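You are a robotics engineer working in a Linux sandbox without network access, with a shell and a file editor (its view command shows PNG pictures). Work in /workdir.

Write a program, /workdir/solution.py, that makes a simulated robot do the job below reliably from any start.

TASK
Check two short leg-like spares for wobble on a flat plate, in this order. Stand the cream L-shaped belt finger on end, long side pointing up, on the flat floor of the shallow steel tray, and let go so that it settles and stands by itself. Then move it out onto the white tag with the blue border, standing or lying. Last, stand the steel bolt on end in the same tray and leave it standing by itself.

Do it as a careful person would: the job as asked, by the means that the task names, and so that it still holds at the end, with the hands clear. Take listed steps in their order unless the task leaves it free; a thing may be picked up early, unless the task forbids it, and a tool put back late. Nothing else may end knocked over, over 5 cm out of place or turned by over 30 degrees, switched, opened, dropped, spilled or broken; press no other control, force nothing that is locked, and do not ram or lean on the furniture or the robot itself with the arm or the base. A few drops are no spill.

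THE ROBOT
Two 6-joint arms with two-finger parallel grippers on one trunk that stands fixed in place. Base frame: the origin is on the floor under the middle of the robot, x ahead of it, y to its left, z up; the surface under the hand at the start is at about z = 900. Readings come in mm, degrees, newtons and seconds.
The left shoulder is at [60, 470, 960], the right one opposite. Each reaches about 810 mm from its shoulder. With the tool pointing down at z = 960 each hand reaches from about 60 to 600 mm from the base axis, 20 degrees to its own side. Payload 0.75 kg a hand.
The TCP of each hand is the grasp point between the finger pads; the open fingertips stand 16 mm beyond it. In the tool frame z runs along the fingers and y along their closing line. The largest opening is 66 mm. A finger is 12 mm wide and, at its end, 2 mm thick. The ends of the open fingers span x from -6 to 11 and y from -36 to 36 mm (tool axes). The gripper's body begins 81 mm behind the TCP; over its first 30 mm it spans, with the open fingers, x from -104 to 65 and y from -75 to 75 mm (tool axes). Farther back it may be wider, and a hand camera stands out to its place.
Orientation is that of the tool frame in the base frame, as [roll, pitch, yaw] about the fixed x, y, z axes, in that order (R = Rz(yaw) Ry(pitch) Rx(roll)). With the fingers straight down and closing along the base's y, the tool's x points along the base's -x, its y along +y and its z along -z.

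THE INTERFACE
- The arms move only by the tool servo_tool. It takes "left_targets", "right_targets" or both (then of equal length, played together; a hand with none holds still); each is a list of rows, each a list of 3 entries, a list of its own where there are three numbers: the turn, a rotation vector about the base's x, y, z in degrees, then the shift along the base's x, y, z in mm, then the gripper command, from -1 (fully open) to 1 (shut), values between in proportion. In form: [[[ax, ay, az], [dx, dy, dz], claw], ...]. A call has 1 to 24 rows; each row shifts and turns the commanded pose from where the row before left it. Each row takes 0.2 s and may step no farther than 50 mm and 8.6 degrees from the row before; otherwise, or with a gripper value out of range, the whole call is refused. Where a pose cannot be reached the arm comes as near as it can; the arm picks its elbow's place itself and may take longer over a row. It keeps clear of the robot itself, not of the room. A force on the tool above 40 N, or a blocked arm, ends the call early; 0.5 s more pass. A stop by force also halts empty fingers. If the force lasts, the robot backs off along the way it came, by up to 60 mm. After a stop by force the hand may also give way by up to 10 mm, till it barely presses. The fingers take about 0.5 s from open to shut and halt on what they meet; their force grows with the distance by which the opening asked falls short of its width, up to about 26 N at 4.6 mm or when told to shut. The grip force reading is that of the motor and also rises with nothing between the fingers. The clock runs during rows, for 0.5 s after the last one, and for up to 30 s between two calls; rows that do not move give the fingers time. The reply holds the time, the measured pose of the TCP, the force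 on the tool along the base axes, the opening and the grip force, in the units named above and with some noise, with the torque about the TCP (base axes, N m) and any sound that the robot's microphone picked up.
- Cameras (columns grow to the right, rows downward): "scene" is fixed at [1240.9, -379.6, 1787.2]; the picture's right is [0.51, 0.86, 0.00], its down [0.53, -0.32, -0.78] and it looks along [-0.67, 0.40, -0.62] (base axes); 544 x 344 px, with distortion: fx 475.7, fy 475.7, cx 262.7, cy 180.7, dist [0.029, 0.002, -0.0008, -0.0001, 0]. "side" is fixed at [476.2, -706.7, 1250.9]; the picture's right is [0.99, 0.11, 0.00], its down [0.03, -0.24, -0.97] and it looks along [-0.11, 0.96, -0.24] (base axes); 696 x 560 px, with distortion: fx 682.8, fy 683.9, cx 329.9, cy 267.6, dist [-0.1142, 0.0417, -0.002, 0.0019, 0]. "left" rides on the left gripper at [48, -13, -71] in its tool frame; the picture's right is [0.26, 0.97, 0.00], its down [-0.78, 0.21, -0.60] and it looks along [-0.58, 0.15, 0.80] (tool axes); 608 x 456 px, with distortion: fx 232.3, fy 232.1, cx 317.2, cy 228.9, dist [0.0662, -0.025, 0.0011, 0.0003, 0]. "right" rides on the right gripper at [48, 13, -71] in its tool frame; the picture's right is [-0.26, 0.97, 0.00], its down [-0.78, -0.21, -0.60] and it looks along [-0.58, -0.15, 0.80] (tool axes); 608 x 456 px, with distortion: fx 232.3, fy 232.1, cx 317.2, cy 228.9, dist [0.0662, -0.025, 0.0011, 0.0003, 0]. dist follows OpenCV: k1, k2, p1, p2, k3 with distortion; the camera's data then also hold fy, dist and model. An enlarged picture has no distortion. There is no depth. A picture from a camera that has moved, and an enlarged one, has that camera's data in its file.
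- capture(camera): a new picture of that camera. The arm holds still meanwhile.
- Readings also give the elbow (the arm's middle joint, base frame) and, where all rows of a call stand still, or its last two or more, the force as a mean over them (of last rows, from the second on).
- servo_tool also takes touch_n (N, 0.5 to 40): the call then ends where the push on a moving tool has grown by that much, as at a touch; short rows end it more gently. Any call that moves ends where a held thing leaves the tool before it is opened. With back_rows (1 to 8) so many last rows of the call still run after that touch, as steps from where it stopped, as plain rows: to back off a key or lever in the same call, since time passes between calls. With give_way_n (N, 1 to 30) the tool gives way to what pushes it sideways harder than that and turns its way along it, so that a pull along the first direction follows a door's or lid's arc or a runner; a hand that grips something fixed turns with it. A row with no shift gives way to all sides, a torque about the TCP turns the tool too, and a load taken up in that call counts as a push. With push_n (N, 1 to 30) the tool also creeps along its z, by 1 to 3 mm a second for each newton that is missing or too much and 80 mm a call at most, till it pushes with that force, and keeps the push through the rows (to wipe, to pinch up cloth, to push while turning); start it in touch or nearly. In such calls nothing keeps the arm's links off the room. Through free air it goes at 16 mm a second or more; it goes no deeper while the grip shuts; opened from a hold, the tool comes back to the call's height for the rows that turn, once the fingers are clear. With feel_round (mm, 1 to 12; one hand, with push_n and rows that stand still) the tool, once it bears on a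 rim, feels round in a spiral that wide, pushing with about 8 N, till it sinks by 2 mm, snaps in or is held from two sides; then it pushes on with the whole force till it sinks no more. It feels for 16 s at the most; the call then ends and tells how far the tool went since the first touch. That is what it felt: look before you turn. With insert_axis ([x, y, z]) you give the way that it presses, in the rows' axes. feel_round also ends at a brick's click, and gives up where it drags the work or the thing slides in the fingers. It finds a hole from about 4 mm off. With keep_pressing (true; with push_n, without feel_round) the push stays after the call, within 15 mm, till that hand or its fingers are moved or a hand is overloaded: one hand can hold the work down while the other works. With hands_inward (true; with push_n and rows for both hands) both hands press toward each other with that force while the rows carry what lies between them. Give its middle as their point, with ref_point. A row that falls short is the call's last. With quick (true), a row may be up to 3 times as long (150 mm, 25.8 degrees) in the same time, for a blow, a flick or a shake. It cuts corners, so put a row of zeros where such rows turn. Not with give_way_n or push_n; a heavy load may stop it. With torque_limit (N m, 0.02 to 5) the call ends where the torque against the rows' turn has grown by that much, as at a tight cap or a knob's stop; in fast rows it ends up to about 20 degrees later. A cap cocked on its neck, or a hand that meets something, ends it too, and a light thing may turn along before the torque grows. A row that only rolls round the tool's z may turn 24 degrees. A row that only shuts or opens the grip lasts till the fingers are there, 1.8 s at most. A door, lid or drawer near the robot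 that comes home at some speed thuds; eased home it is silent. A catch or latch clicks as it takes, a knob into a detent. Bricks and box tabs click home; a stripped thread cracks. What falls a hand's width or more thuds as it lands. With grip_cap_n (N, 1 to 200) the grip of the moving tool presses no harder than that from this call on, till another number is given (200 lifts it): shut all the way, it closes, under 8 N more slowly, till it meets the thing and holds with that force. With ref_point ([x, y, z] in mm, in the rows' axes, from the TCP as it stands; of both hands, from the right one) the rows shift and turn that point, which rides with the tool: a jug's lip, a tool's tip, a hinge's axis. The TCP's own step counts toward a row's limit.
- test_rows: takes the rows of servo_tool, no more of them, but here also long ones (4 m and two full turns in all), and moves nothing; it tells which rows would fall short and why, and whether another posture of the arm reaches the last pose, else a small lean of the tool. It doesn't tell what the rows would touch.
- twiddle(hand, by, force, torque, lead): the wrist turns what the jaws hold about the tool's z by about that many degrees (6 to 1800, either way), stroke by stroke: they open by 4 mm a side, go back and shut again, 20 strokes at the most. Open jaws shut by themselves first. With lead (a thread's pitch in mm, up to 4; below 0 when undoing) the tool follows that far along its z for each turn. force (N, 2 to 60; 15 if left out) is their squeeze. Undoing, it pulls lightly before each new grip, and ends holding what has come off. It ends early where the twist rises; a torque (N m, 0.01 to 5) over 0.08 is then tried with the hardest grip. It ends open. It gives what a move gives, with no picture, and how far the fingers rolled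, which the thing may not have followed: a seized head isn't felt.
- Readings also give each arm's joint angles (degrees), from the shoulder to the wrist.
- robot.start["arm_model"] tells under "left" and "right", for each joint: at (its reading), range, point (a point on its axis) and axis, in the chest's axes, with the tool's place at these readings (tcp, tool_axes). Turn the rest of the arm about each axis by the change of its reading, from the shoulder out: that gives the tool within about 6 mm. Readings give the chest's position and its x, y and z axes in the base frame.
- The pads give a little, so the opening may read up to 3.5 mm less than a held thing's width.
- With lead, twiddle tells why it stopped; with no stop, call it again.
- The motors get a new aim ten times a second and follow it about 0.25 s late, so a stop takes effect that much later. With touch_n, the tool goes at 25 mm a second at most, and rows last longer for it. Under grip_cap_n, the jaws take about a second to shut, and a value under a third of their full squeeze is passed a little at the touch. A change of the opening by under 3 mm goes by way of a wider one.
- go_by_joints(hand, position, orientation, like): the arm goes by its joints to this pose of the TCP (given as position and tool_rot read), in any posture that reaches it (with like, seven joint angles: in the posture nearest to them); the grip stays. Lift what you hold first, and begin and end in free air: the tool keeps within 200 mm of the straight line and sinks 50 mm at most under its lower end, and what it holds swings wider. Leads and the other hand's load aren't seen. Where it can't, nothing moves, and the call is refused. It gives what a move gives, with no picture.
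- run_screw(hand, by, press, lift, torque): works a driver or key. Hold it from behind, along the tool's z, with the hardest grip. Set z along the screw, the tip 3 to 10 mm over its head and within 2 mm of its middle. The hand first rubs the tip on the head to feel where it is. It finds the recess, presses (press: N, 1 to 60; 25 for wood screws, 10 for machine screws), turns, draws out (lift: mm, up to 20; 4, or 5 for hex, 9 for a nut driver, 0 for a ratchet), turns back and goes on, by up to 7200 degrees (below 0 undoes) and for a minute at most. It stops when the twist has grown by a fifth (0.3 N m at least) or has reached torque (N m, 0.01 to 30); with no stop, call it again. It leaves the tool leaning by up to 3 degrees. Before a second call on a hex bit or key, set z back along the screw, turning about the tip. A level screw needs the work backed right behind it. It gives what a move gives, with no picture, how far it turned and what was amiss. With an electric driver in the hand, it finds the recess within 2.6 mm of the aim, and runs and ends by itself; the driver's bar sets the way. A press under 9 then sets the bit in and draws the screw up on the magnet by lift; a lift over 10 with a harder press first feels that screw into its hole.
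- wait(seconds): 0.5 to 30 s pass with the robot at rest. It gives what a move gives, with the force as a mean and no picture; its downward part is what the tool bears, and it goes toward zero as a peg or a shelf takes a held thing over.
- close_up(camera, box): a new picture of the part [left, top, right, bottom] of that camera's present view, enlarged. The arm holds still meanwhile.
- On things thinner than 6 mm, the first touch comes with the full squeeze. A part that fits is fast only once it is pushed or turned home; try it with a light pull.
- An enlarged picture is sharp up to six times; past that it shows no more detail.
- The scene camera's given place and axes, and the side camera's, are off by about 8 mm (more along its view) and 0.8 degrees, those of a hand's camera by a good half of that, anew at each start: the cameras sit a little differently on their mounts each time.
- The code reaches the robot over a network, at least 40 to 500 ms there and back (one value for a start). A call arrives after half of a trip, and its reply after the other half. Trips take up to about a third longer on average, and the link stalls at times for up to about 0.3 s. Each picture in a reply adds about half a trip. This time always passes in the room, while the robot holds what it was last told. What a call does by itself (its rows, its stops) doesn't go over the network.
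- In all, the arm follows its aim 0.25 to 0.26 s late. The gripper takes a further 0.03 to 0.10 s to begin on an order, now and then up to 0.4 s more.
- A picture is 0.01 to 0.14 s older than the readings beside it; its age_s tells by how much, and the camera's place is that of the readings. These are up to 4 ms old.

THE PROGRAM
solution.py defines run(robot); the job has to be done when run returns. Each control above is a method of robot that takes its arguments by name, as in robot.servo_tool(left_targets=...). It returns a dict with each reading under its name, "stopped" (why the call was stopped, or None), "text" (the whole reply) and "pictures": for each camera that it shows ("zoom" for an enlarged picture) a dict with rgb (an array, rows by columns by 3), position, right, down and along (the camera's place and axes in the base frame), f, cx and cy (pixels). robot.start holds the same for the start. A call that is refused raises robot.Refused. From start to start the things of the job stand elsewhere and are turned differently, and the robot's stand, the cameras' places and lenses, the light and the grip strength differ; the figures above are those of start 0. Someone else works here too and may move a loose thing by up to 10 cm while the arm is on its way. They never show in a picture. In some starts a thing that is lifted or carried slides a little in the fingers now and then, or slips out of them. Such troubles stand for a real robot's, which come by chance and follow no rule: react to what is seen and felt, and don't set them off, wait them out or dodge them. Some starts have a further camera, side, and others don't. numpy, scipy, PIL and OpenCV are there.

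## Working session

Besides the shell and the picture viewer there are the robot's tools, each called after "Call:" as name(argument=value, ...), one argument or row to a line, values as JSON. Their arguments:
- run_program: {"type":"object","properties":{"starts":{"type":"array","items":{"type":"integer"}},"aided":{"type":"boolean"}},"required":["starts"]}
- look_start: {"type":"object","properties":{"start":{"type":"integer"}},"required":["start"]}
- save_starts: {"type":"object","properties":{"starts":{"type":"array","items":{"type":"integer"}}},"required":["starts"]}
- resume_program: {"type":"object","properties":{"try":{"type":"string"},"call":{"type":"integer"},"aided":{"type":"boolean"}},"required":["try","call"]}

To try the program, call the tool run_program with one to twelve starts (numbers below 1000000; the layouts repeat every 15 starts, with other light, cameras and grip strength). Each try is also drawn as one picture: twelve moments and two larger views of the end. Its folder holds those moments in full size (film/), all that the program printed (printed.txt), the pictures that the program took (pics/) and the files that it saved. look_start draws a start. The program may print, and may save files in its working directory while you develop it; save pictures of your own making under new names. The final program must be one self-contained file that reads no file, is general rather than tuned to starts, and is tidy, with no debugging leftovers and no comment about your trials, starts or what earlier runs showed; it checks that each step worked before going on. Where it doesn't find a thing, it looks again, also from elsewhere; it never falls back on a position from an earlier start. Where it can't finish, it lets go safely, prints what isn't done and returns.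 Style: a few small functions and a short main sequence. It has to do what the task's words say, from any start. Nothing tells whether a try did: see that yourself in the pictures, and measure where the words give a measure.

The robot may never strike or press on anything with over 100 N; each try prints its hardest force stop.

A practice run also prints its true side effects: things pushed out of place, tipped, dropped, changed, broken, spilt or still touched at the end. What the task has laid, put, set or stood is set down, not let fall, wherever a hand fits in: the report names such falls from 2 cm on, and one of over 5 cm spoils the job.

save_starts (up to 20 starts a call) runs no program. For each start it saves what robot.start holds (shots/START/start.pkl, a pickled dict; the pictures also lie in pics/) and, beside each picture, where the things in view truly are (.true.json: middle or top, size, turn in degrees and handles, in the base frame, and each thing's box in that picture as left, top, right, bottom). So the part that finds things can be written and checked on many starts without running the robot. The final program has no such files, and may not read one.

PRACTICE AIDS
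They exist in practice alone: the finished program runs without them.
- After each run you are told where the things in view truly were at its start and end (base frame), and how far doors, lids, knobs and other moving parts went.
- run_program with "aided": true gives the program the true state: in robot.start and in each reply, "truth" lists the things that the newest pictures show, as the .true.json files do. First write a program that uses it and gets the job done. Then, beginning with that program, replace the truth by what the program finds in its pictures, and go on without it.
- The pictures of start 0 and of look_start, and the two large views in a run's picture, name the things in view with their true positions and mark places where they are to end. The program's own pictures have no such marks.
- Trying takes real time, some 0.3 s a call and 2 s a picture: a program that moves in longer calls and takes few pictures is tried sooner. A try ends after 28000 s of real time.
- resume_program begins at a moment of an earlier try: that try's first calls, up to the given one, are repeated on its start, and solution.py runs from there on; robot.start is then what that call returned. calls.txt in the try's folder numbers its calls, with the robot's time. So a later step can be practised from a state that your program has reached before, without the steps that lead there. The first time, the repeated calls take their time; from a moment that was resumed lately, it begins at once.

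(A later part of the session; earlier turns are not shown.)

```bash
cd /workdir; cut -c1-170 runs/009_start0/printed.txt | head -150
```

```text
[  3.7]  travel left [ 197.9  562.9 1154.4] err [-2.1  2.9  4.4] [ 0.3 -1.2 -0. ] q [ 34.4 -33.6 101.9  -0.4 110.7  14.3] 0.0s
[ 10.3]  travel right [ 196.4 -560.5 1159.1] err [-3.6 -0.5  9.1] [ 0.5 -0.6  0.2] q [-34.5 -33.2 100.6   0.8 112.4 -14.4] 0.0s
[ 10.3]   fit #4 tray reach 125 0.26 0.24 0.21 [459.5  26.8 896.5] z[-0.01 -0.    1.  ] x[-1.   -0.02 -0.01] 1.3s
[ 10.3]   fit #6 tray reach 20 0.37 0.37 0.36 [453.5  55.6 890.6] z[-0.    0.01  1.  ] x[-1.   -0.01 -0.  ] 1.0s
[ 10.3]   fit #8 tray reach 125 0.90 0.90 0.90 [452.6  97.2 889.9] z[-0.   -0.01  1.  ] x[ 1.   -0.01  0.  ] 1.2s
[ 10.3]   fit #10 tray reach 20 0.87 0.87 0.87 [452.5  97.6 889.5] z[ 0.   -0.01  1.  ] x[-1.  0.  0.] 1.1s
[ 10.3] FOUND tray [462.4  91.5 909.7] [462.4  91.6 900.7] z[ 0.   -0.01  1.  ] x[-1.  0.  0.]
[ 10.3]   fit #12 tag reach 125 0.12 0.11 0.11 [309.  158.7 896.6] z[-0.02  0.02  1.  ] x[-0.13  0.99 -0.02] 0.9s
[ 10.3]   fit #14 tag reach 125 0.91 0.91 0.91 [694.6 186.2 903.7] z[ 0.01 -0.02  1.  ] x[-0.65 -0.76 -0.01] 0.9s
[ 10.3]   fit #16 tag reach 20 0.84 0.84 0.64 [695.  186.3 904. ] z[ 0.   -0.01  1.  ] x[-0.65 -0.76 -0.01] 0.8s
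[ 10.3] FOUND tag [693.  188.3 901.3] [693.  188.3 900.8] z[ 0.   -0.01  1.  ] x[-0.65 -0.76 -0.01]
[ 10.3]   fit #18 belt finger reach 125 0.55 0.54 0.41 [435.4 -78.  901.6] z[0.01 1.   0.01] x[-0.01 -0.01  1.  ] 2.1s
[ 10.3]   fit #20 belt finger reach 20 0.79 0.66 0.65 [426.9 -83.9 892. ] z[0.02 1.   0.02] x[ 0.01 -0.02  1.  ] 1.0s
[ 10.3] FOUND belt finger [435.3 -38.4 916.1] [434.3 -87.1 900.1] z[0.02 1.   0.02] x[ 0.01 -0.02  1.  ]
[ 10.3]   fit #22 bolt reach 125 0.31 0.26 0.26 [452.4   6.4 906.6] z[-0.05 -1.   -0.06] x[-0.01 -0.06  1.  ] 0.9s
[ 10.3]   fit #24 bolt reach 20 0.22 0.22 0.21 [471.8  -8.8 927.7] z[-0.38 -0.82 -0.43] x[-0.18 -0.39  0.9 ] 0.7s
[ 10.3]   fit #26 bolt reach 20 0.19 0.18 0.17 [540.1  89.7 928.5] z[-0.34  0.84 -0.42] x[-0.17  0.38  0.91] 0.7s
[ 10.3]   fit #28 bolt reach 125 0.49 0.46 0.42 [660.1 179.7 906.8] z[ 0.64  0.77 -0.03] x[0.01 0.03 1.  ] 0.7s
[ 10.3]   fit #30 bolt reach 20 0.36 0.34 0.33 [674.1 170.9 923.7] z[ 0.21  0.88 -0.43] x[0.12 0.41 0.9 ] 0.7s
[ 10.3]   fit #32 bolt reach 20 0.28 0.25 0.20 [688.3 136.3 902.8] z[ 0.67  0.74 -0.01] x[-0.01  0.03  1.  ] 0.7s
[ 10.3]   fit #34 bolt reach 125 0.45 0.44 0.40 [454.2 -92.1 907.1] z[-0.08  1.   -0.06] x[0.   0.06 1.  ] 0.9s
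[ 10.3]   fit #36 bolt reach 20 0.31 0.24 0.22 [455.7 -92.3 929.2] z[-0.86  0.29 -0.42] x[-0.4   0.12  0.91] 0.6s
[ 10.3]   fit #38 bolt reach 20 0.21 0.20 0.19 [471.6  -9.  927.2] z[-0.38 -0.82 -0.43] x[-0.18 -0.39  0.9 ] 0.9s
[ 10.3]   fit #40 bolt reach 125 0.54 0.51 0.37 [416.8 243.7 905.2] z[ 1.    0.01 -0.03] x[ 0.03 -0.02  1.  ] 0.9s
[ 10.3]   fit #42 bolt reach 20 0.60 0.54 0.42 [425.1 239.7 911. ] z[ 0.94 -0.21  0.28] x[-0.28  0.02  0.96] 0.7s
[ 10.3] FOUND bolt [449.5 235.7 916.2] [422.5 241.7 908.2] z[ 0.94 -0.21  0.28] x[-0.28  0.02  0.96]
[ 10.3] MAP 9397 284
[ 10.3]   fit #46 tray reach 30 0.88 0.88 0.88 [452.5  97.6 889.5] z[ 0.   -0.01  1.  ] x[ 1.   -0.01 -0.  ] 0.8s
[ 10.3] FOUND tray [462.5  91.4 909.8] [462.5  91.5 900.8] z[ 0.   -0.01  1.  ] x[ 1.   -0.01 -0.  ]
[ 10.3]   fit #48 belt finger reach 30 0.80 0.67 0.66 [428.1 -84.6 893.3] z[0.01 1.   0.02] x[ 0.01 -0.02  1.  ] 1.1s
[ 10.3] FOUND belt finger [435.2 -38.5 916. ] [434.4 -87.2 900.1] z[0.01 1.   0.02] x[ 0.01 -0.02  1.  ]
[ 10.3] PICK belt finger left pitch 60 hand [435.4 -29.1 916.9] z[-0.01 -0.48 -0.88] x[-0.01 -0.88  0.48] 0.3s
[ 44.6]  travel left [436.3 -30.8 970.6] err [  0.9  -1.7 -21.3] [1.  0.9 0.5] q [ -46.9   46.4   39.1  -20.4   75.2 -135.1] 0.0s
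[ 46.7]  glide [434.8 -28.4 992. ] err [-0.6  0.7  0.1] [ 0.1  0.4 -0.8]
[ 46.7]   fit #53 jaws reach 16 0.99 [2.6 1.9 0.1] z[-0.    0.01  1.  ] x[1. 0. 0.] 0.1s
[ 46.7]   fit #55 belt finger reach 45 0.71 0.71 0.71 [413.3 -71.6 899.5] z[-0.05  1.   -0.07] x[0.07 0.08 0.99] 0.4s
[ 46.7]  spot belt finger moved [-23.1  16.9  -4.8] [-6.   3.8  3.5]
[ 50.0]  glide [413.5 -11.9 951.6] err [1.8 0.2 5.5] [-0.3 -0.5  0.8]
[ 50.0]   fit #58 belt finger reach 12 0.73 0.73 0.72 [408.5 -76.8 895.8] z[0. 1. 0.] x[ 0.06 -0.    1.  ] 0.3s
[ 50.0]  spot belt finger moved [-2.6 -6.9 -0.7] [ 7.9 -0.7 -3.3]
[ 54.6]  glide [408.3 -20.3 921.6] err [-1.3 -1.2 -0.1] [-0.1  0.4  0.3]
[ 58.7]  touch [410.1 -22.9 914.4] above lowest 17.7
[ 60.3]  grip 0 gap 23.0 [412.7 -22.6 914. ]
[ 62.8]  glide [410.5 -19.9 935. ] err [ -2.2   2.7 -11. ] [ 1.9  0.7 -0.4]
[ 62.8]   fit #66 belt finger reach 8 0.68 0.68 0.68 [408.4 -74.3 914. ] z[0.02 1.   0.08] x[ 0.07 -0.08  0.99] 0.2s
[ 62.8]  held [-2.   0.1 14.8] pitch 59.0 side -0.5 gap 23.0
[ 62.8] GOAL True [477.5  91.5 901. ] z[0. 0. 1.] x[-1.  0.  0.] cost 0.4 0.1s
[ 76.6]  travel left [ 407.1   85.7 1006. ] err [-2.2 -6.1  7.1] [ 1.8  3.3 -2. ] q [-64.5  16.6  95.2  62.5  56.3 -93.5] 0.3s
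[ 78.3]  glide [ 409.6   93.8 1000.3] err [0.3 2.  1.4] [0.2 0.1 0.4]
[ 78.3]   fit #72 belt finger reach 8 0.74 0.68 0.68 [425.   93.7 943.1] z[-0.01 -0.01  1.  ] x[-1.    0.04 -0.01] 0.2s
[ 78.3]  held [ 0.1 -0.3 14. ] pitch 58.3 side -0.6 gap 23.0
[ 78.3]   fit #74 tray reach 50 0.79 0.76 0.56 [448.   97.8 908.5] z[-0.03  0.01  1.  ] x[1.   0.01 0.03] 0.6s
[ 78.3]  spot tray moved [-14.7   6.5   7.7] [-1.4 -1.8  0.9]
[ 81.5]  glide [446.   98.6 995.3] err [-1.8 -0.4 -3.2] [-0.5  0.4 -0.3]
[ 81.5]   fit #77 belt finger reach 8 0.70 0.70 0.64 [460.9  97.1 937.9] z[-0.    0.03  1.  ] x[-1.   -0.01 -0.  ] 0.1s
[ 81.5]  held [ 0.1 -0.3 14. ] pitch 58.1 side -0.6 gap 23.0
[ 83.4]  glide [449.1  99.4 978.3] err [1.3 0.4 1.8] [-0.  -0.3  0.1]
[ 87.5]  touch [450.5  99.7 965.1] above lowest 18.6
[ 87.5]   fit #82 belt finger reach 8 0.72 0.72 0.64 [467.   98.8 908.2] z[-0.03  0.02  1.  ] x[-1.   -0.02 -0.03] 0.2s
[ 87.5]  held [ 0.  -0.3 14. ] pitch 58.2 side -0.6 gap 23.0
[ 89.7]  grip 27 gap 27.0 [450.7  99.7 965.2]
[ 91.2]  grip 47 gap 47.0 [450.7  99.7 965.2]
[ 94.2]  glide [385.   99.  999.2] err [-0.9  1.8 -3.6] [0.3 1.2 0.4]
[101.3]  travel left [ 198.8  556.8 1158.3] err [-1.2 -3.2  8.3] [-1.4 -0.4  0.8] q [ 33.8 -32.9 100.6  -1.6 112.7  12.4] 0.1s
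[101.3]   fit #89 tray reach 30 0.83 0.83 0.83 [452.4  97.6 889.5] z[ 0.   -0.01  1.  ] x[ 1. -0. -0.] 1.1s
[101.3] FOUND tray [462.5  91.4 909.8] [462.5  91.5 900.8] z[ 0.   -0.01  1.  ] x[ 1. -0. -0.]
[101.3]   fit #91 belt finger reach 30 0.79 0.79 0.79 [476.2  96.7 894.9] z[-0.02  0.    1.  ] x[-1.   -0.   -0.02] 1.0s
[101.3] FOUND belt finger [465.6  93.7 949.3] [481.4  93.5 900.5] z[-0.02  0.    1.  ] x[-1.   -0.   -0.02]
[101.3]   fit #93 tag reach 30 0.86 0.86 0.65 [695.1 186.1 904.2] z[ 0.   -0.01  1.  ] x[-0.65 -0.76 -0.01] 0.7s
[101.3] FOUND tag [693.  188.2 901.4] [693.  188.2 900.9] z[ 0.   -0.01  1.  ] x[-0.65 -0.76 -0.01]
[101.3]   fit #95 belt finger reach 30 0.79 0.79 0.79 [476.8  96.3 895.9] z[-0.01  0.    1.  ] x[-1.   -0.   -0.01] 0.7s
[101.3] FOUND belt finger [465.3  93.7 949.2] [481.   93.7 900.4] z[-0.01  0.    1.  ] x[-1.   -0.   -0.01]
[101.3] PICK belt finger left pitch 48 hand [474.2  93.8 954.4] z[ 0.75  0.   -0.66] x[-0.66 -0.   -0.75] 0.4s
[113.4]  travel left [419.4  96.5 990.6] err [  1.6   2.8 -13.2] [1.7 0.1 0.3] q [-61.1  18.2  92.   53.2  56.7 -86.3] 0.0s
[115.3]  glide [ 415.8   89.8 1005.8] err [-2.  -3.9  2. ] [-0.6  0.2 -0.4]
[115.3]   fit #100 belt finger reach 45 0.70 0.70 0.70 [465.9 102.9 907.5] z[-0.02 -0.    1.  ] x[-1.   -0.04 -0.02] 0.2s
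[115.3]  spot belt finger moved [-15.6   8.4   6.9] [ 0.2 -0.6  2.2]
[118.0]  glide [433.4 103.5 984.6] err [1.4 2.2 0.4] [ 0.1 -0.2 -0.1]
[118.0]   fit #103 belt finger reach 12 0.80 0.80 0.80 [465.3 101.3 907.8] z[-0.02 -0.    1.  ] x[-1.   -0.03 -0.02] 0.3s
[118.0]  spot belt finger moved [-0.6 -1.3  0.2] [-0.2 -0.  -0.6]
[120.4]  glide [457.  102.  959.2] err [-1.   0.9 -2.5] [0.2 0.1 0.5]
[121.7]  grip 0 gap 23.0 [457.2 101.6 959.2]
[124.0]  glide [457.2 103.2 991.1] err [ 0.   1.6 -0.1] [0.3 0.3 0.5]
[124.0]   fit #108 belt finger reach 8 0.78 0.78 0.75 [465.1 103.5 938. ] z[-0.03 -0.    1.  ] x[-1.   -0.05 -0.03] 0.2s
[124.0]  held [ 0.3 -0.2  4.5] pitch 47.0 side 0.1 gap 23.0
[124.0] GOAL True [707.8 185.6 901. ] z[0. 0. 1.] x[-0.98  0.17  0.  ] cost 2.0 0.0s
[130.9]  travel left [658.7 193.2 988.2] err [ 0.  -1.7 -8.1] [-0.9  1.2 -0.6] q [-28.3  35.5  62.6  18.8  38.6 -27.8] 0.1s
[132.8]  glide [660.  197.  996.5] err [1.3 2.1 0.2] [ 0.7 -0.2  0.2]
[132.8]   fit #113 belt finger reach 8 0.64 0.64 0.64 [664.4 196.6 942.6] z[-0.01 -0.01  1.  ] x[-0.98  0.18 -0.01] 0.2s
[132.8]  held [ 2.2 -0.3  3.4] pitch 46.6 side 0.1 gap 23.0
[132.8]   fit #115 tag reach 50 0.78 0.78 0.78 [674.4 196.4 900.3] z[ 0.01 -0.01  1.  ] x[-0.64 -0.77 -0.  ] 0.3s
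[132.8]  spot tag moved [-18.6   8.   -0.7] [0.1 0.4 1.1]
[136.3]  glide [684.5 195.1 983.6] err [-2.7  0.6 -2.6] [-0.3  0.3  0. ]
[136.3]   fit #118 belt finger reach 8 0.63 0.61 0.61 [685.2 194.4 929.4] z[ 0.07 -0.01  1.  ] x[-0.99  0.15  0.07] 0.2s
[136.3]  held [ 1.7 -0.3  4. ] pitch 48.7 side 0.2 gap 23.0
[139.6]  glide [686.7 194.3 962. ] err [ 0.4 -0.3 -2.2] [ 0.1 -0.1  0.2]
[145.8]  touch [687.  194.4 952.2] above lowest 18.0
[145.8]   fit #125 belt finger reach 8 0.68 0.68 0.63 [693.6 193.1 896.4] z[-0.01  0.    1.  ] x[-0.99  0.16 -0.01] 0.1s
[145.8]  held [ 2.3 -0.2  6.3] pitch 49.4 side -0.4 gap 23.0
[148.1]  grip 27 gap 27.0 [687.2 194.1 952.4]
[149.6]  grip 47 gap 47.0 [687.3 194.  952.5]
[152.8]  glide [629.6 204.3 999.3] err [-1.1  0.5 -1.4] [0.5 1.  0.3]
[160.8]  travel left [ 199.   557.8 1168.5] err [-1.  -2.2 18.5] [-0.2 -1.9  0.3] q [ 33.7 -33.1  98.6  -1.3 113.   12.9] 0.1s
[160.8]   fit #132 tag reach 30 0.81 0.81 0.81 [695.1 186.1 904.2] z[ 0.   -0.02  1.  ] x[-0.65 -0.76 -0.01] 0.5s
[160.8] FOUND tag [693.1 188.2 901.5] [693.1 188.2 901. ] z[ 0.   -0.02  1.  ] x[-0.65 -0.76 -0.01]
[160.8]   fit #134 belt finger reach 30 0.51 0.48 0.45 [749.5 209.1 915.3] z[-0.76 -0.61 -0.21] x[-0.16 -0.14  0.98] 0.9s
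[160.8] FOUND belt finger [713.4 173.2 925.2] [753.  205.4 921. ] z[-0.76 -0.61 -0.21] x[-0.16 -0.14  0.98]
Setback: there is no safe way to take the belt finger.
[160.8]   fit #136 tag reach 30 0.80 0.80 0.80 [695.1 186.1 904.2] z[ 0.   -0.01  1.  ] x[-0.65 -0.76 -0.01] 0.7s
[160.8] FOUND tag [693.  188.2 901.4] [693.  188.3 900.9] z[ 0.   -0.01  1.  ] x[-0.65 -0.76 -0.01]
[160.8]   fit #138 belt finger reach 30 0.52 0.39 0.37 [683.3 140.2 906.8] z[0.66 0.75 0.02] x[-0.75  0.66 -0.01] 0.7s
[160.8] FOUND belt finger [707.7 183.4 913.1] [686.6 136.7 912.2] z[0.66 0.75 0.02] x[-0.75  0.66 -0.01]
[160.8]   fit #140 tray reach 30 0.88 0.88 0.88 [452.5  97.6 889.5] z[ 0.   -0.01  1.  ] x[ 1.   -0.01 -0.  ] 0.7s
[160.8] FOUND tray [462.4  91.5 909.7] [462.4  91.6 900.7] z[ 0.   -0.01  1.  ] x[ 1.   -0.01 -0.  ]
[160.8]   fit #142 bolt reach 30 0.44 0.41 0.40 [421.5 243.  906.9] z[ 0.91 -0.28  0.31] x[-0.31  0.05  0.95] 0.7s
[160.8]   fit #144 bolt reach 125 0.72 0.48 0.44 [408.5 244.8 903.9] z[ 1.   -0.01 -0.06] x[ 0.06 -0.    1.  ] 0.7s
[160.8]   fit #146 bolt reach 20 0.69 0.59 0.45 [408.8 245.1 903.7] z[ 1.   -0.   -0.05] x[ 0.05 -0.    1.  ] 0.5s
[160.8] FOUND bolt [442.  241.5 907.3] [413.3 241.6 908.7] z[ 1.   -0.   -0.05] x[ 0.05 -0.    1.  ]
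[160.8] PICK bolt left pitch -90 hand [453.7 241.5 916.5] z[-0.05  0.   -1.  ] x[ 1.   -0.   -0.05] 1.9s
[180.9]  travel left [459.5 243.8 978. ] err [  2.1   2.6 -13.4] [0.3 1.2 0.2] q [-28.9  23.4  73.2  -1.5  87.2 151.2] 0.0s
[182.8]  glide [457.  242.1 992.3] err [-0.4  0.9  0.9] [0.7 0.5 0.1]
[182.8]   fit #151 bolt reach 45 0.65 0.65 0.42 [389.7 255.  908.3] z[ 1.    0.04 -0.09] x[ 0.09 -0.01  1.  ] 0.4s
[182.8]  spot bolt moved [-24.3  14.6  -2.6] [0.6 3.2 2.2]
[185.8]  glide [433.6 254.1 950.3] err [ 0.  -1.9  2.3] [-0.9 -0.7  0.1]
[185.8]   fit #154 bolt reach 12 0.72 0.48 0.36 [388.1 253.1 905.1] z[ 1.    0.04 -0.02] x[ 0.02 -0.02  1.  ] 0.3s
[185.8]  spot bolt moved [-0.8 -1.8  0.3] [ 0.4 -5.3  0.4]
[188.0]  glide [427.7 256.  926.2] err [-0.6  1.3  1.7] [ 0.5 -0.1 -0.1]
[194.2]  touch [427.4 255.5 916.5] above lowest 17.0
[195.5]  grip 0 gap 8.5 [428.6 257.2 916.2]
[197.6]  glide [425.6 256.2 949.1] err [-3.  -1.   0.9] [-0.2  0.2 -0.2]
[197.6]   fit #162 bolt reach 6 0.77 [387.2 254.  939.7] z[ 1.    0.05 -0.05] x[ 0.05 -0.02  1.  ] 0.1s
[197.6]  held [ 2.4  0.3 11.4] pitch -93.6 side -0.6 gap 8.5
[197.6] GOAL False [469.7 248.9 908.7] z[-0.96 -0.26 -0.06] x[-0.06 -0.02  1.  ] cost 0.1 1.2s
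[216.9]  travel left [432.3 234.4 957.6] err [-0.6 -3.5 -2. ] [ 1.7  3.5 -0. ] q [-32.3  20.7  81.2  -0.1  82.4 -46.7] 0.1s
[218.7]  glide [437.2 240.  963.2] err [4.3 2.1 3.6] [-0.  -1.   0.2]
[218.7]   fit #169 bolt reach 6 0.74 0.70 [474.2 250.6 955.3] z[-0.96 -0.27 -0.07] x[-0.08  0.    1.  ] 0.1s
[218.7]  held [ 2.6  0.2 11. ] pitch -93.4 side -0.8 gap 8.5
[220.9]  glide [431.6 239.  945.1] err [-1.3  0.6 -4.1] [0.1 0.  0. ]
[220.9]   fit #172 bolt reach 6 0.69 0.65 [469.5 250.2 935.8] z[-0.96 -0.26 -0.11] x[-0.11 -0.02  0.99] 0.1s
[220.9]  held [ 1.3  0.6 13.7] pitch -96.0 side -0.8 gap 8.5
[224.0]  glide [435.  236.9 929.9] err [ 2.7 -0.8  0.1] [ 0.  -0.5 -0.3]
[230.3]  touch [439.7 233.9 916.5] above lowest 16.7
[230.3]   fit #179 bolt reach 6 0.74 0.70 [477.7 245.4 905.5] z[-0.96 -0.26 -0.09] x[-0.1   0.01  1.  ] 0.1s
[230.3]  held [ 0.9  0.9 14.7] pitch -96.3 side -1.0 gap 8.5
[232.6]  grip 12 gap 12.5 [439.5 233.2 916.9]
[234.1]  grip 32 gap 32.5 [439.5 233.2 917. ]
[237.3]  glide [439.8 231.8 987. ] err [-1.5 -0.1 -5. ] [0.7 0.7 0.4]
[242.2]  travel left [ 199.3  556.4 1161.3] err [-0.7 -3.6 11.3] [-1.  -1.9 -0.1] q [ 34.1 -33.5 100.4  -2.  112.2  13.5] 0.0s
[242.2]   fit #185 tray reach 30 0.88 0.88 0.88 [452.6  97.5 889.6] z[-0.   -0.01  1.  ] x[ 1. -0.  0.] 1.0s
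[242.2] FOUND tray [462.4  91.4 909.8] [462.4  91.5 900.8] z[-0.   -0.01  1.  ] x[ 1. -0.  0.]
```

View /workdir/runs/009_start0/film.png

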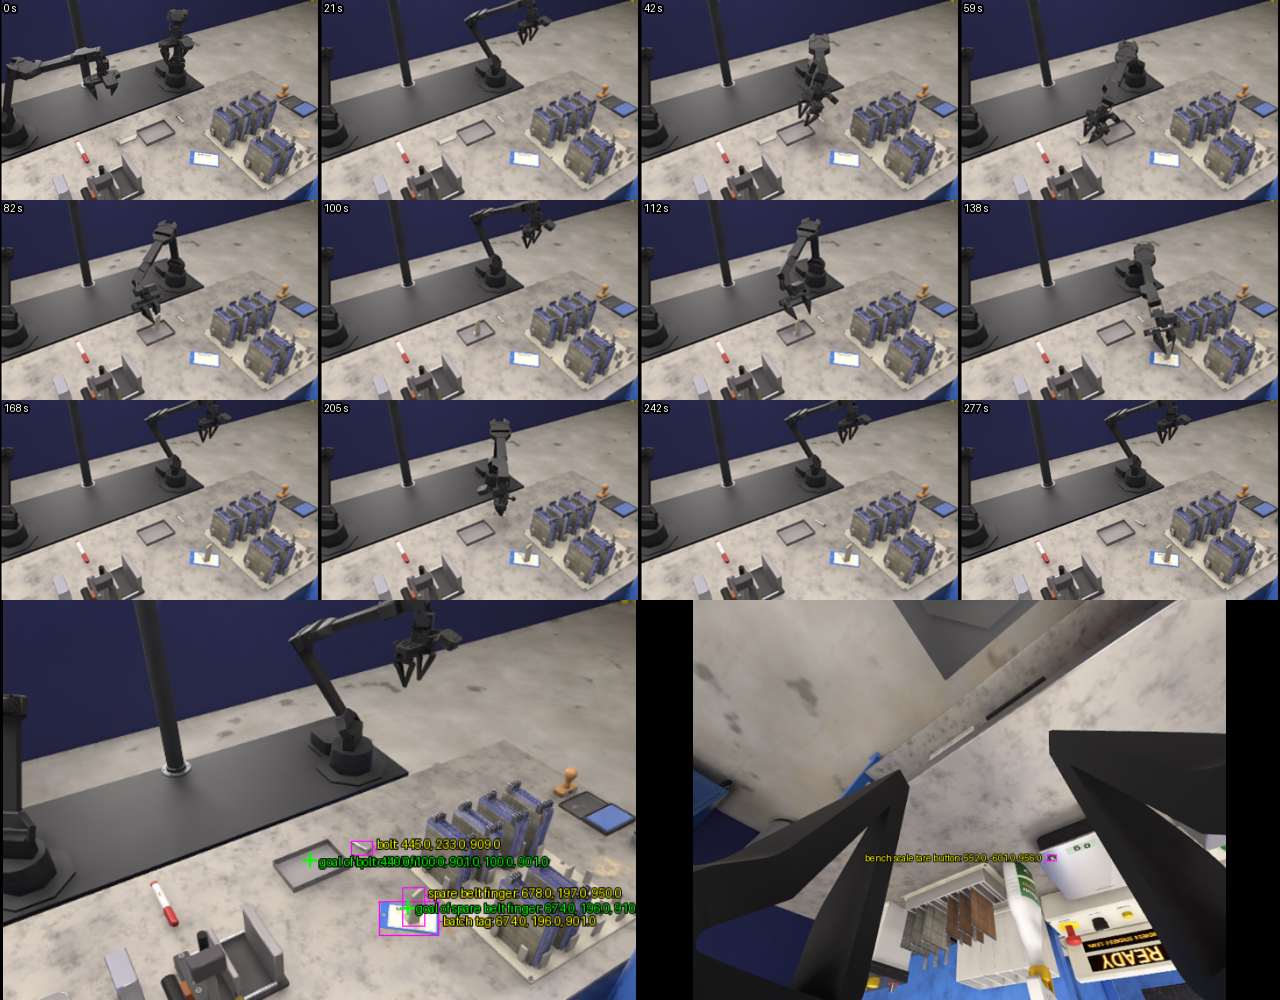

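```bash
cd /workdir && cat build.sh && cat src/a_head.py src/b_shapes.py src/c_view.py
```

```text
#!/bin/bash
cd /workdir
cat src/[a-g]_*.py > solution.py
if [ "$1" != final ]; then cat dev/hooks.py >> solution.py; fi
python3 -c "import ast;ast.parse(open('solution.py').read())"; wc -l solution.py
"""Stand the belt finger in the tray, move it onto the tag, then stand the bolt in the tray.

Things are found by fitting their outlines to enlarged pictures. A lying part is gripped with the
hand leaning one way and set down with it leaning the other way, which stands the part on end.
Poses are 4 x 4 matrices in the base frame, lengths are in mm and angles in degrees.
"""
from collections import namedtuple
from functools import lru_cache
from itertools import product

import cv2
import numpy as np
from scipy.ndimage import map_coordinates, maximum_filter1d
from scipy.spatial import ConvexHull
from scipy.spatial.transform import Rotation

BENCH = 900.0
X, Y, Z = np.eye(3)


class Setback(Exception):
    """A step did not work out; looking again and repeating it may help."""


# ---------------------------------------------------------------- geometry

def spin(axis, degrees=1.0):
    return cv2.Rodrigues(np.radians(np.asarray(axis, float) * degrees))[0]


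def pose(rotation=np.eye(3), position=(0, 0, 0)):
    result = np.eye(4)
    result[:3, :3], result[:3, 3] = rotation, position
    return result


def inverse(a):
    return np.linalg.inv(a)


def apply(a, points):
    return np.asarray(points, float) @ a[:3, :3].T + a[:3, 3]


def shifted(a, by):
    return pose(a[:3, :3], a[:3, 3] + by)


def turned(a, rotation, about):
    return pose(rotation @ a[:3, :3], about + rotation @ (a[:3, 3] - about))


def turn_between(a, b):
    """The rotation vector that takes the orientation of pose a to that of pose b."""
    return Rotation.from_matrix(b[:3, :3] @ a[:3, :3].T).as_rotvec(degrees=True)


def length(v):
    return np.linalg.norm(v, axis=-1)


def unit(v):
    return v / np.maximum(length(v), 1e-9)[..., None]


def heading(x, y):
    return np.degrees(np.arctan2(y, x))


def arccos(cosine):
    return np.degrees(np.arccos(np.clip(cosine, -1, 1)))


def angle(a, b):
    return arccos(unit(a) @ unit(b))


# ---------------------------------------------------------------- shapes

def block(xs, ys, zs):
    return np.array(list(product(xs, ys, zs)), float)


def prism(sides, radius, zs):
    turns = (np.arange(sides) + 0.5) * 2 * np.pi / sides
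    return np.array([[radius * np.cos(t), radius * np.sin(t), z] for t in turns for z in zs])


def walls(outer, inner, floor, top):
    """Four mitred walls between two rectangles, each given as (x0, x1, y0, y1)."""
    corners = [(0, 2), (1, 2), (1, 3), (0, 3), (0, 2)]
    return [np.array([[box[i], box[j], z] for i, j in corners[k:k + 2]
                      for box, low in ((outer, 0), (inner, floor)) for z in (low, top)]) for k in range(4)]


class Shape:
    """A union of convex solids, with sample points along the edges of all but the fillers."""

    def __init__(self, solids, spacing, fillers=(), creases=True):
        hulls = [ConvexHull(s) for s in [*solids, *fillers]]
        self.planes = [np.unique(h.equations.round(5), axis=0) for h in hulls]
        self.corners = np.vstack(solids)
        self.middle = (self.corners.min(0) + self.corners.max(0)) / 2
        self.radius = length(self.corners - self.middle).max()
        samples = []
        for hull in hulls[:len(solids)]:
            for i, k in product(range(len(hull.simplices)), range(3)):
                j = hull.neighbors[i, k]
                a, b = hull.points[np.delete(hull.simplices[i], k)]
                faces = hull.equations[[i, j], :3]
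                if i < j and faces[0] @ faces[1] < 0.999:
                    count = int(length(b - a) / spacing + 0.5)
                    samples += [[a + (b - a) * (n + 0.5) / count, unit(b - a), *faces] for n in range(count)]
        self.points, self.along, self.face_a, self.face_b = np.array(samples).transpose(1, 0, 2)
        self.sharp = creases & ((self.face_a * self.face_b).sum(1) < 0.8)

    def blocks(self, eye, points, upto=1.0):
        """Which rays from the eye through the points meet the shape within that share of the way."""
        met = np.zeros(len(points), bool)
        for planes in self.planes:
            rate = (points - eye) @ planes[:, :3].T
            at = -(planes[:, :3] @ eye + planes[:, 3]) / np.where(rate == 0, 1e-9, rate)
            enter = np.maximum(np.where(rate < 0, at, 0).max(1), 0)
            met |= enter < np.minimum(np.where(rate >= 0, at, np.inf).min(1), upto)
        return met

    def edges(self, eye):
        """The edge samples seen from the eye: points, directions, and which of them are outlines."""
        rays = eye - self.points
        front_a, front_b = (rays * self.face_a).sum(1) > 0, (rays * self.face_b).sum(1) > 0
        outline = front_a ^ front_b
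        seen = np.flatnonzero(outline | (front_a & self.sharp))
        lifted = self.points[seen] + 0.1 * unit(self.face_a + self.face_b)[seen] + 0.5 * unit(rays[seen])
        seen = seen[~self.blocks(eye, lifted)]
        return self.points[seen], self.along[seen], outline[seen]

    def fringe(self, eye, count=40):
        """Points that appear just inside and just outside the outline."""
        points, along, outline = self.edges(eye)
        across = unit(np.cross(along, points - eye))[outline]
        result = []
        for offset, inside in ((2.5, True), (4.0, False)):
            near = np.vstack([points[outline] + offset * across, points[outline] - offset * across])
            near = near[self.blocks(eye, near, np.inf) == inside]
            result.append(near[np.linspace(0, len(near) - 1, count).astype(int)])
        return result

    def distance(self, place, points):
        """About how far the nearest of the points is from the shape; below zero inside it."""
        near = points[length(points - apply(place, self.middle)) < self.radius + 50]
        local = apply(inverse(place), near).T
        return min((planes[:, :3] @ local + planes[:, 3:]).max(0).min(initial=50) for planes in self.planes)

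    def height(self, place):
        return apply(place, self.corners)[:, 2].min() - BENCH

    def resting(self, rotation, spot):
        """The pose in which it rests on the bench, so turned, with its middle over the spot."""
        place = pose(rotation, spot - rotation @ self.middle)
        return shifted(place, -self.height(place) * Z)


# rests: the ways a thing lies on the bench; leans: the ways it may lie on a rim; looks: its tint against
# the bench's. A part's z runs up from the face it is to stand on, and the finger's foot points along x.
# A part is pinched at its hold, from one of its sides (heading, width). A site has spots to set it on.
Thing = namedtuple("Thing", "name shape looks rests leans hold sides spots", defaults=[[np.eye(3)]] + [[]] * 4)
BLADE = [(-12, 0), (12, 0), (12, 82), (-2, 98), (-8, 98), (-12, 90)]
FINGER = Thing(
    "belt finger",
    Shape([np.array([[x, y, z] for x in (0, 6) for y, z in BLADE]), block((6, 30), (-12, 12), (0, 6))], 3),
    looks=0.025, rests=[np.eye(3), spin(Y, -90), spin(X, 90), spin(X, -90), spin(Y, 104.5)],
    leans=[spin(Y, -74), spin(Y, -103), spin(X, 74), spin(X, -74), spin(Y, 88)],
    hold=np.array([3, 0, 50]), sides=[(0, 24), (90, 6), (180, 24), (270, 6)])
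BOLT = Thing(
    "bolt", Shape([prism(6, 9.6, (0, 7)), prism(16, 4.8, (7, 57.5))], 1.6),
    looks="sparkling", rests=[np.eye(3), spin(Y, -93.5)], leans=[spin(Y, -72), spin(Y, -115)],
    hold=np.array([0, 0, 41]), sides=[(yaw, 10) for yaw in range(0, 360, 60)])
TRAY = Thing(
    "tray", Shape(walls((-50, 50, -75, 75), (-49, 49, -74, 74), 1, 18), 5, [block((-49, 49), (-74, 74), (0, 0.8))]),
    looks=-0.035, spots=[(0, 0, 1), (0, 30, 1), (0, -30, 1), (15, 0, 1), (-15, 0, 1)])
TAG = Thing(
    "tag", Shape(walls((-60, 60, -35, 35), (-55, 42, -30, 30), 0, 1), 5),
    looks=-0.25, spots=[(0, 0, 1), (18, 0, 1), (-22, 0, 1)])

# The gripper, in the tool frame.
PINCH = np.array([1, 0, 5])
PADS = block((-6, 10), [0], [16])
BODY = Shape([block((-104, 65), (-75, 75), (-125, -81)), block((-28, 55), (-70, 70), (-81, -55)),
              block((-40, 40), (-40, 40), (-240, -125))], 30)


@lru_cache
def jaws(gap):
    wedge = np.array([[x, y, 16.4] for x in (-2.3, 8) for y in (0.2, 0.4)]
                     + [[x, y, -60] for x in (-27.4, 24.5) for y in (6.5, 30.5)])
    knuckle = block((-22, 26), (6, 48), (-66, -36))
    wedges, knuckles = ([(solid + Y * gap / 2) * [1, side, 1] for side in (1, -1)] for solid in (wedge, knuckle))
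    return Shape(wedges, 1.5, knuckles, creases=False)


# ---------------------------------------------------------------- pictures

def blur(image, sigma):
    return cv2.GaussianBlur(image, (0, 0), max(sigma, 0.3))


def camera_pose(picture):
    axes = Rotation.from_matrix(np.array([picture[k] for k in ("right", "down", "along")]).T)
    return pose(axes.as_matrix(), picture["position"])


def pixels(picture, camera, points):
    local = apply(inverse(camera), points)
    return local[..., :2] / np.maximum(local[..., 2:], 1.0) * picture["f"] + [picture["cx"], picture["cy"]]


class View:
    """An enlarged picture, the pose of its camera and the shapes known to stand in the way."""

    def __init__(self, picture, camera, screens=()):
        self.picture, self.camera, self.screens = picture, camera, list(screens)
        self.eye = camera[:3, 3]
        rgb = picture["rgb"].astype(np.float32) + 12
        self.size = np.array(rgb.shape[1::-1])
        self.light = blur(rgb.mean(2), 0.8)
        self.tint = blur(np.log(rgb) @ np.float32([-0.3, 1, -0.7]), 1.3)       # cream is above the bench, steel below
        self.slopes = [cv2.Sobel(image, cv2.CV_32F, *order) * gain / 8
                       for image, gain in ((self.light, 1 / cv2.dilate(self.light, np.ones((7, 7)))), (self.tint, 4))
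                       for order in ((1, 0), (0, 1))]

    def project(self, points):
        return pixels(self.picture, self.camera, points)

    def scale(self, point):
        """Pixels to the millimetre at that point."""
        return self.picture["f"] / max(apply(inverse(self.camera), point)[2], 1.0)

    def shows(self, points):
        spots = self.project(points)
        seen = np.all((spots > 3) & (spots < self.size - 4), axis=-1)
        for shape, place in self.screens:
            local = inverse(place)
            seen &= ~shape.blocks(apply(local, self.eye), apply(local, points))
        return seen

    def sample(self, image, spots):
        return map_coordinates(image, [spots[..., 1], spots[..., 0]], order=1, mode="nearest")

    def bench_tint(self, centre, reach):
        points = block(*[c + np.linspace(-reach, reach, 25) for c in centre[:2]], [BENCH])
        tints = self.sample(self.tint, self.project(points[self.shows(points)]))
        if len(tints) < 10:
            return np.median(self.tint)
        return tints[np.argmax((np.abs(tints - tints[:, None]) < 0.01).sum(1))]

    def likeness(self, thing, centre):
        """How much each pixel looks like the thing."""
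        if thing.looks == "black":
            return np.clip(2 - 3 * self.light / np.percentile(self.light, 90), 0, 1)
        tint = self.tint - self.bench_tint(centre, 200)
        if thing.looks == "sparkling":
            detail = np.minimum(np.hypot(*self.slopes[:2]) / 0.06, 1)
            return (blur(detail, self.scale(centre)) * (np.abs(tint) < 0.2)).astype(np.float32)
        share = tint / thing.looks
        return np.where(np.abs(share) < 5, np.clip(share, -0.5, 1), 0).astype(np.float32)

    def edge_offsets(self, shape, place, reach):
        """For the visible edge samples: points, image normals, offset to the best edge and its strength."""
        points, along, _ = shape.edges(apply(inverse(place), self.eye))
        points, along = apply(place, points), along @ place[:3, :3].T
        seen = self.shows(points)
        points, along = points[seen], along[seen]
        spots = self.project(points)
        tangents = unit(self.project(points + 0.5 * along) - spots)
        normals = tangents[:, ::-1] * [1, -1]
        steps = np.arange(-reach - 0.5, reach + 1, 0.5)
        grid = (spots[:, None, None] + steps[:, None, None] * normals[:, None, None]
                + np.array([-2.0, 0, 2])[:, None] * tangents[:, None, None])
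        slopes = np.stack([self.sample(s, grid).mean(2) for s in self.slopes], -1).reshape(-1, len(steps), 2, 2)
        across = length((slopes * normals[:, None, None]).sum(-1))
        lengthwise = length((slopes * tangents[:, None, None]).sum(-1))
        clear = np.maximum(across - lengthwise, 0)[:, 1:-1]
        before, peak, after = across[:, :-2], across[:, 1:-1], across[:, 2:]
        strength = clear ** 2 / (clear ** 2 + 0.014 ** 2) * ((peak >= before) & (peak > after))
        offsets = steps[1:-1] + 0.25 * (before - after) / np.minimum(before + after - 2 * peak, -1e-9)
        best = np.arange(len(points)), (strength * np.exp(-(steps[1:-1] / reach) ** 2)).argmax(1)
        return points, normals, np.clip(offsets[best], -reach, reach), strength[best]

    def refine(self, shape, place, spread, axes=np.eye(3), slop=4.0):
        """Fit the edges; spread is how far the pose may be off, along and about the axes."""
        centre = apply(place, shape.middle)
        first = np.clip(slop * self.scale(centre), 3, 16)
        change, fitted = np.zeros(6), place
        for reach in np.round(np.geomspace(first, 2.5, 9) * 2) / 2:
            points, normals, offsets, strength = self.edge_offsets(shape, fitted, reach)
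            if len(points) < 12:
                break
            arms = points - centre - axes @ change[:3]
            moves = [a + 0 * arms for a in axes.T] + [np.radians(np.cross(a, arms)) for a in axes.T]
            spots = self.project(points)
            rates = np.stack([((self.project(points + 0.01 * m) - spots) * normals).sum(1) * 100 for m in moves], 1)
            step, prior = np.zeros(6), 1 / np.square(spread)
            for _ in range(4):
                weight = strength / (1 + ((offsets - rates @ step) / (0.4 * reach)) ** 2) / (0.6 * reach) ** 2
                step = np.linalg.solve(rates.T * weight @ rates + np.diag(prior),
                                       rates.T @ (weight * offsets) - prior * change)
            change += step
            fitted = shifted(turned(place, spin(axes @ change[3:]), centre), axes @ change[:3])
        return fitted

    def support(self, shape, place):
        """The share of the shape's edges that the picture confirms; little if few are in sight."""
        tolerance = max(1.2, 0.4 * self.scale(apply(place, shape.middle)))
        points, _, offsets, strength = self.edge_offsets(shape, place, np.ceil(2 * tolerance))
        expected = len(shape.edges(apply(inverse(place), self.eye))[0])
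        return (strength * np.exp(-0.5 * (offsets / tolerance) ** 2)).sum() / max(len(points), 0.35 * expected, 1)

    def contrast(self, likeness, shape, place, shifts):
        """For each shift of the pose, how much more alike the picture is inside the outline than outside."""
        to_camera = inverse(self.camera)
        offsets = (shifts @ to_camera[:3, :3].T).astype(np.float32)
        means = []
        for points in shape.fringe(apply(inverse(place), self.eye)):
            local = apply(to_camera @ place, points).astype(np.float32)
            gain = np.float32(self.picture["f"]) / np.maximum(offsets[:, 2:] + local[:, 2], 1)
            u, v = ((offsets[:, k, None] + local[:, k]) * gain + np.float32(self.picture[c])
                    for k, c in enumerate(("cx", "cy")))
            means.append(cv2.remap(likeness, u, v, cv2.INTER_NEAREST, borderValue=0).mean(1))
        return means[0] - means[1]

    def fits(self, thing, places, shifts, spread, axes=np.eye(3), tries=8):
        """Try each pose at each shift and refine the likeliest; gives scores and poses, the best first."""
        shape = thing.shape
        centre = apply(places[0], shape.middle)
        likeness = self.likeness(thing, centre)
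        smooth = blur(likeness, 0.8 * self.scale(centre))
        rough = []
        for place in places:
            scores = self.contrast(smooth, shape, place, shifts)
            rough.append((scores.max(), shifted(place, shifts[scores.argmax()])))
        tried, fits = [], []
        for _, place in sorted(rough, key=lambda r: -r[0]):
            corners = apply(place, shape.corners)
            if len(tried) < tries and all(length(corners - other).max() > 5 for other in tried):
                tried.append(corners)
                place = self.refine(shape, place, spread, axes)
                contrast = self.contrast(likeness, shape, place, np.zeros((1, 3)))[0]
                fits.append((self.support(shape, place) * np.clip(0.4 + contrast / 0.6, 0, 1), place))
        return sorted(fits, key=lambda f: -f[0])

    def search(self, thing, centre, reach):
        """Look for the thing lying or standing in any way within reach of the centre."""
        line = np.arange(-reach, reach + 0.1, max(2.5, reach / 40))
        places = [thing.shape.resting(spin(Z, yaw) @ rest, centre)
                  for rest in thing.rests + thing.leans * (reach < 50) for yaw in range(0, 360, 9)]
        return self.fits(thing, places, block(line, line, [0]), [20, 20, 8, 2, 2, 10], tries=12)


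def enlarge(robot, name, camera, points):
    """A close-up by that camera of the box round the points, or None if they are out of its view."""
    whole = robot.start["pictures"][name]
    size = np.array(whole["rgb"].shape[1::-1])
    spots = np.clip(pixels(whole, camera, points), 0, size)
    if np.ptp(spots, axis=0).min() < 12:
        return None
    half = np.maximum(np.ptp(spots, axis=0), size / 6) / 2
    middle = np.clip((spots.min(0) + spots.max(0)) / 2, half, size - half)
    box = [int(v) for v in (*(middle - half), *(middle + half))]
    return robot.close_up(camera=name, box=box)["pictures"]["zoom"]


def around(shape, place, margin):
    return (apply(place, shape.corners)[:, None] + block((-margin, margin), (-margin, margin), (-8, 8))).reshape(-1, 3)
```

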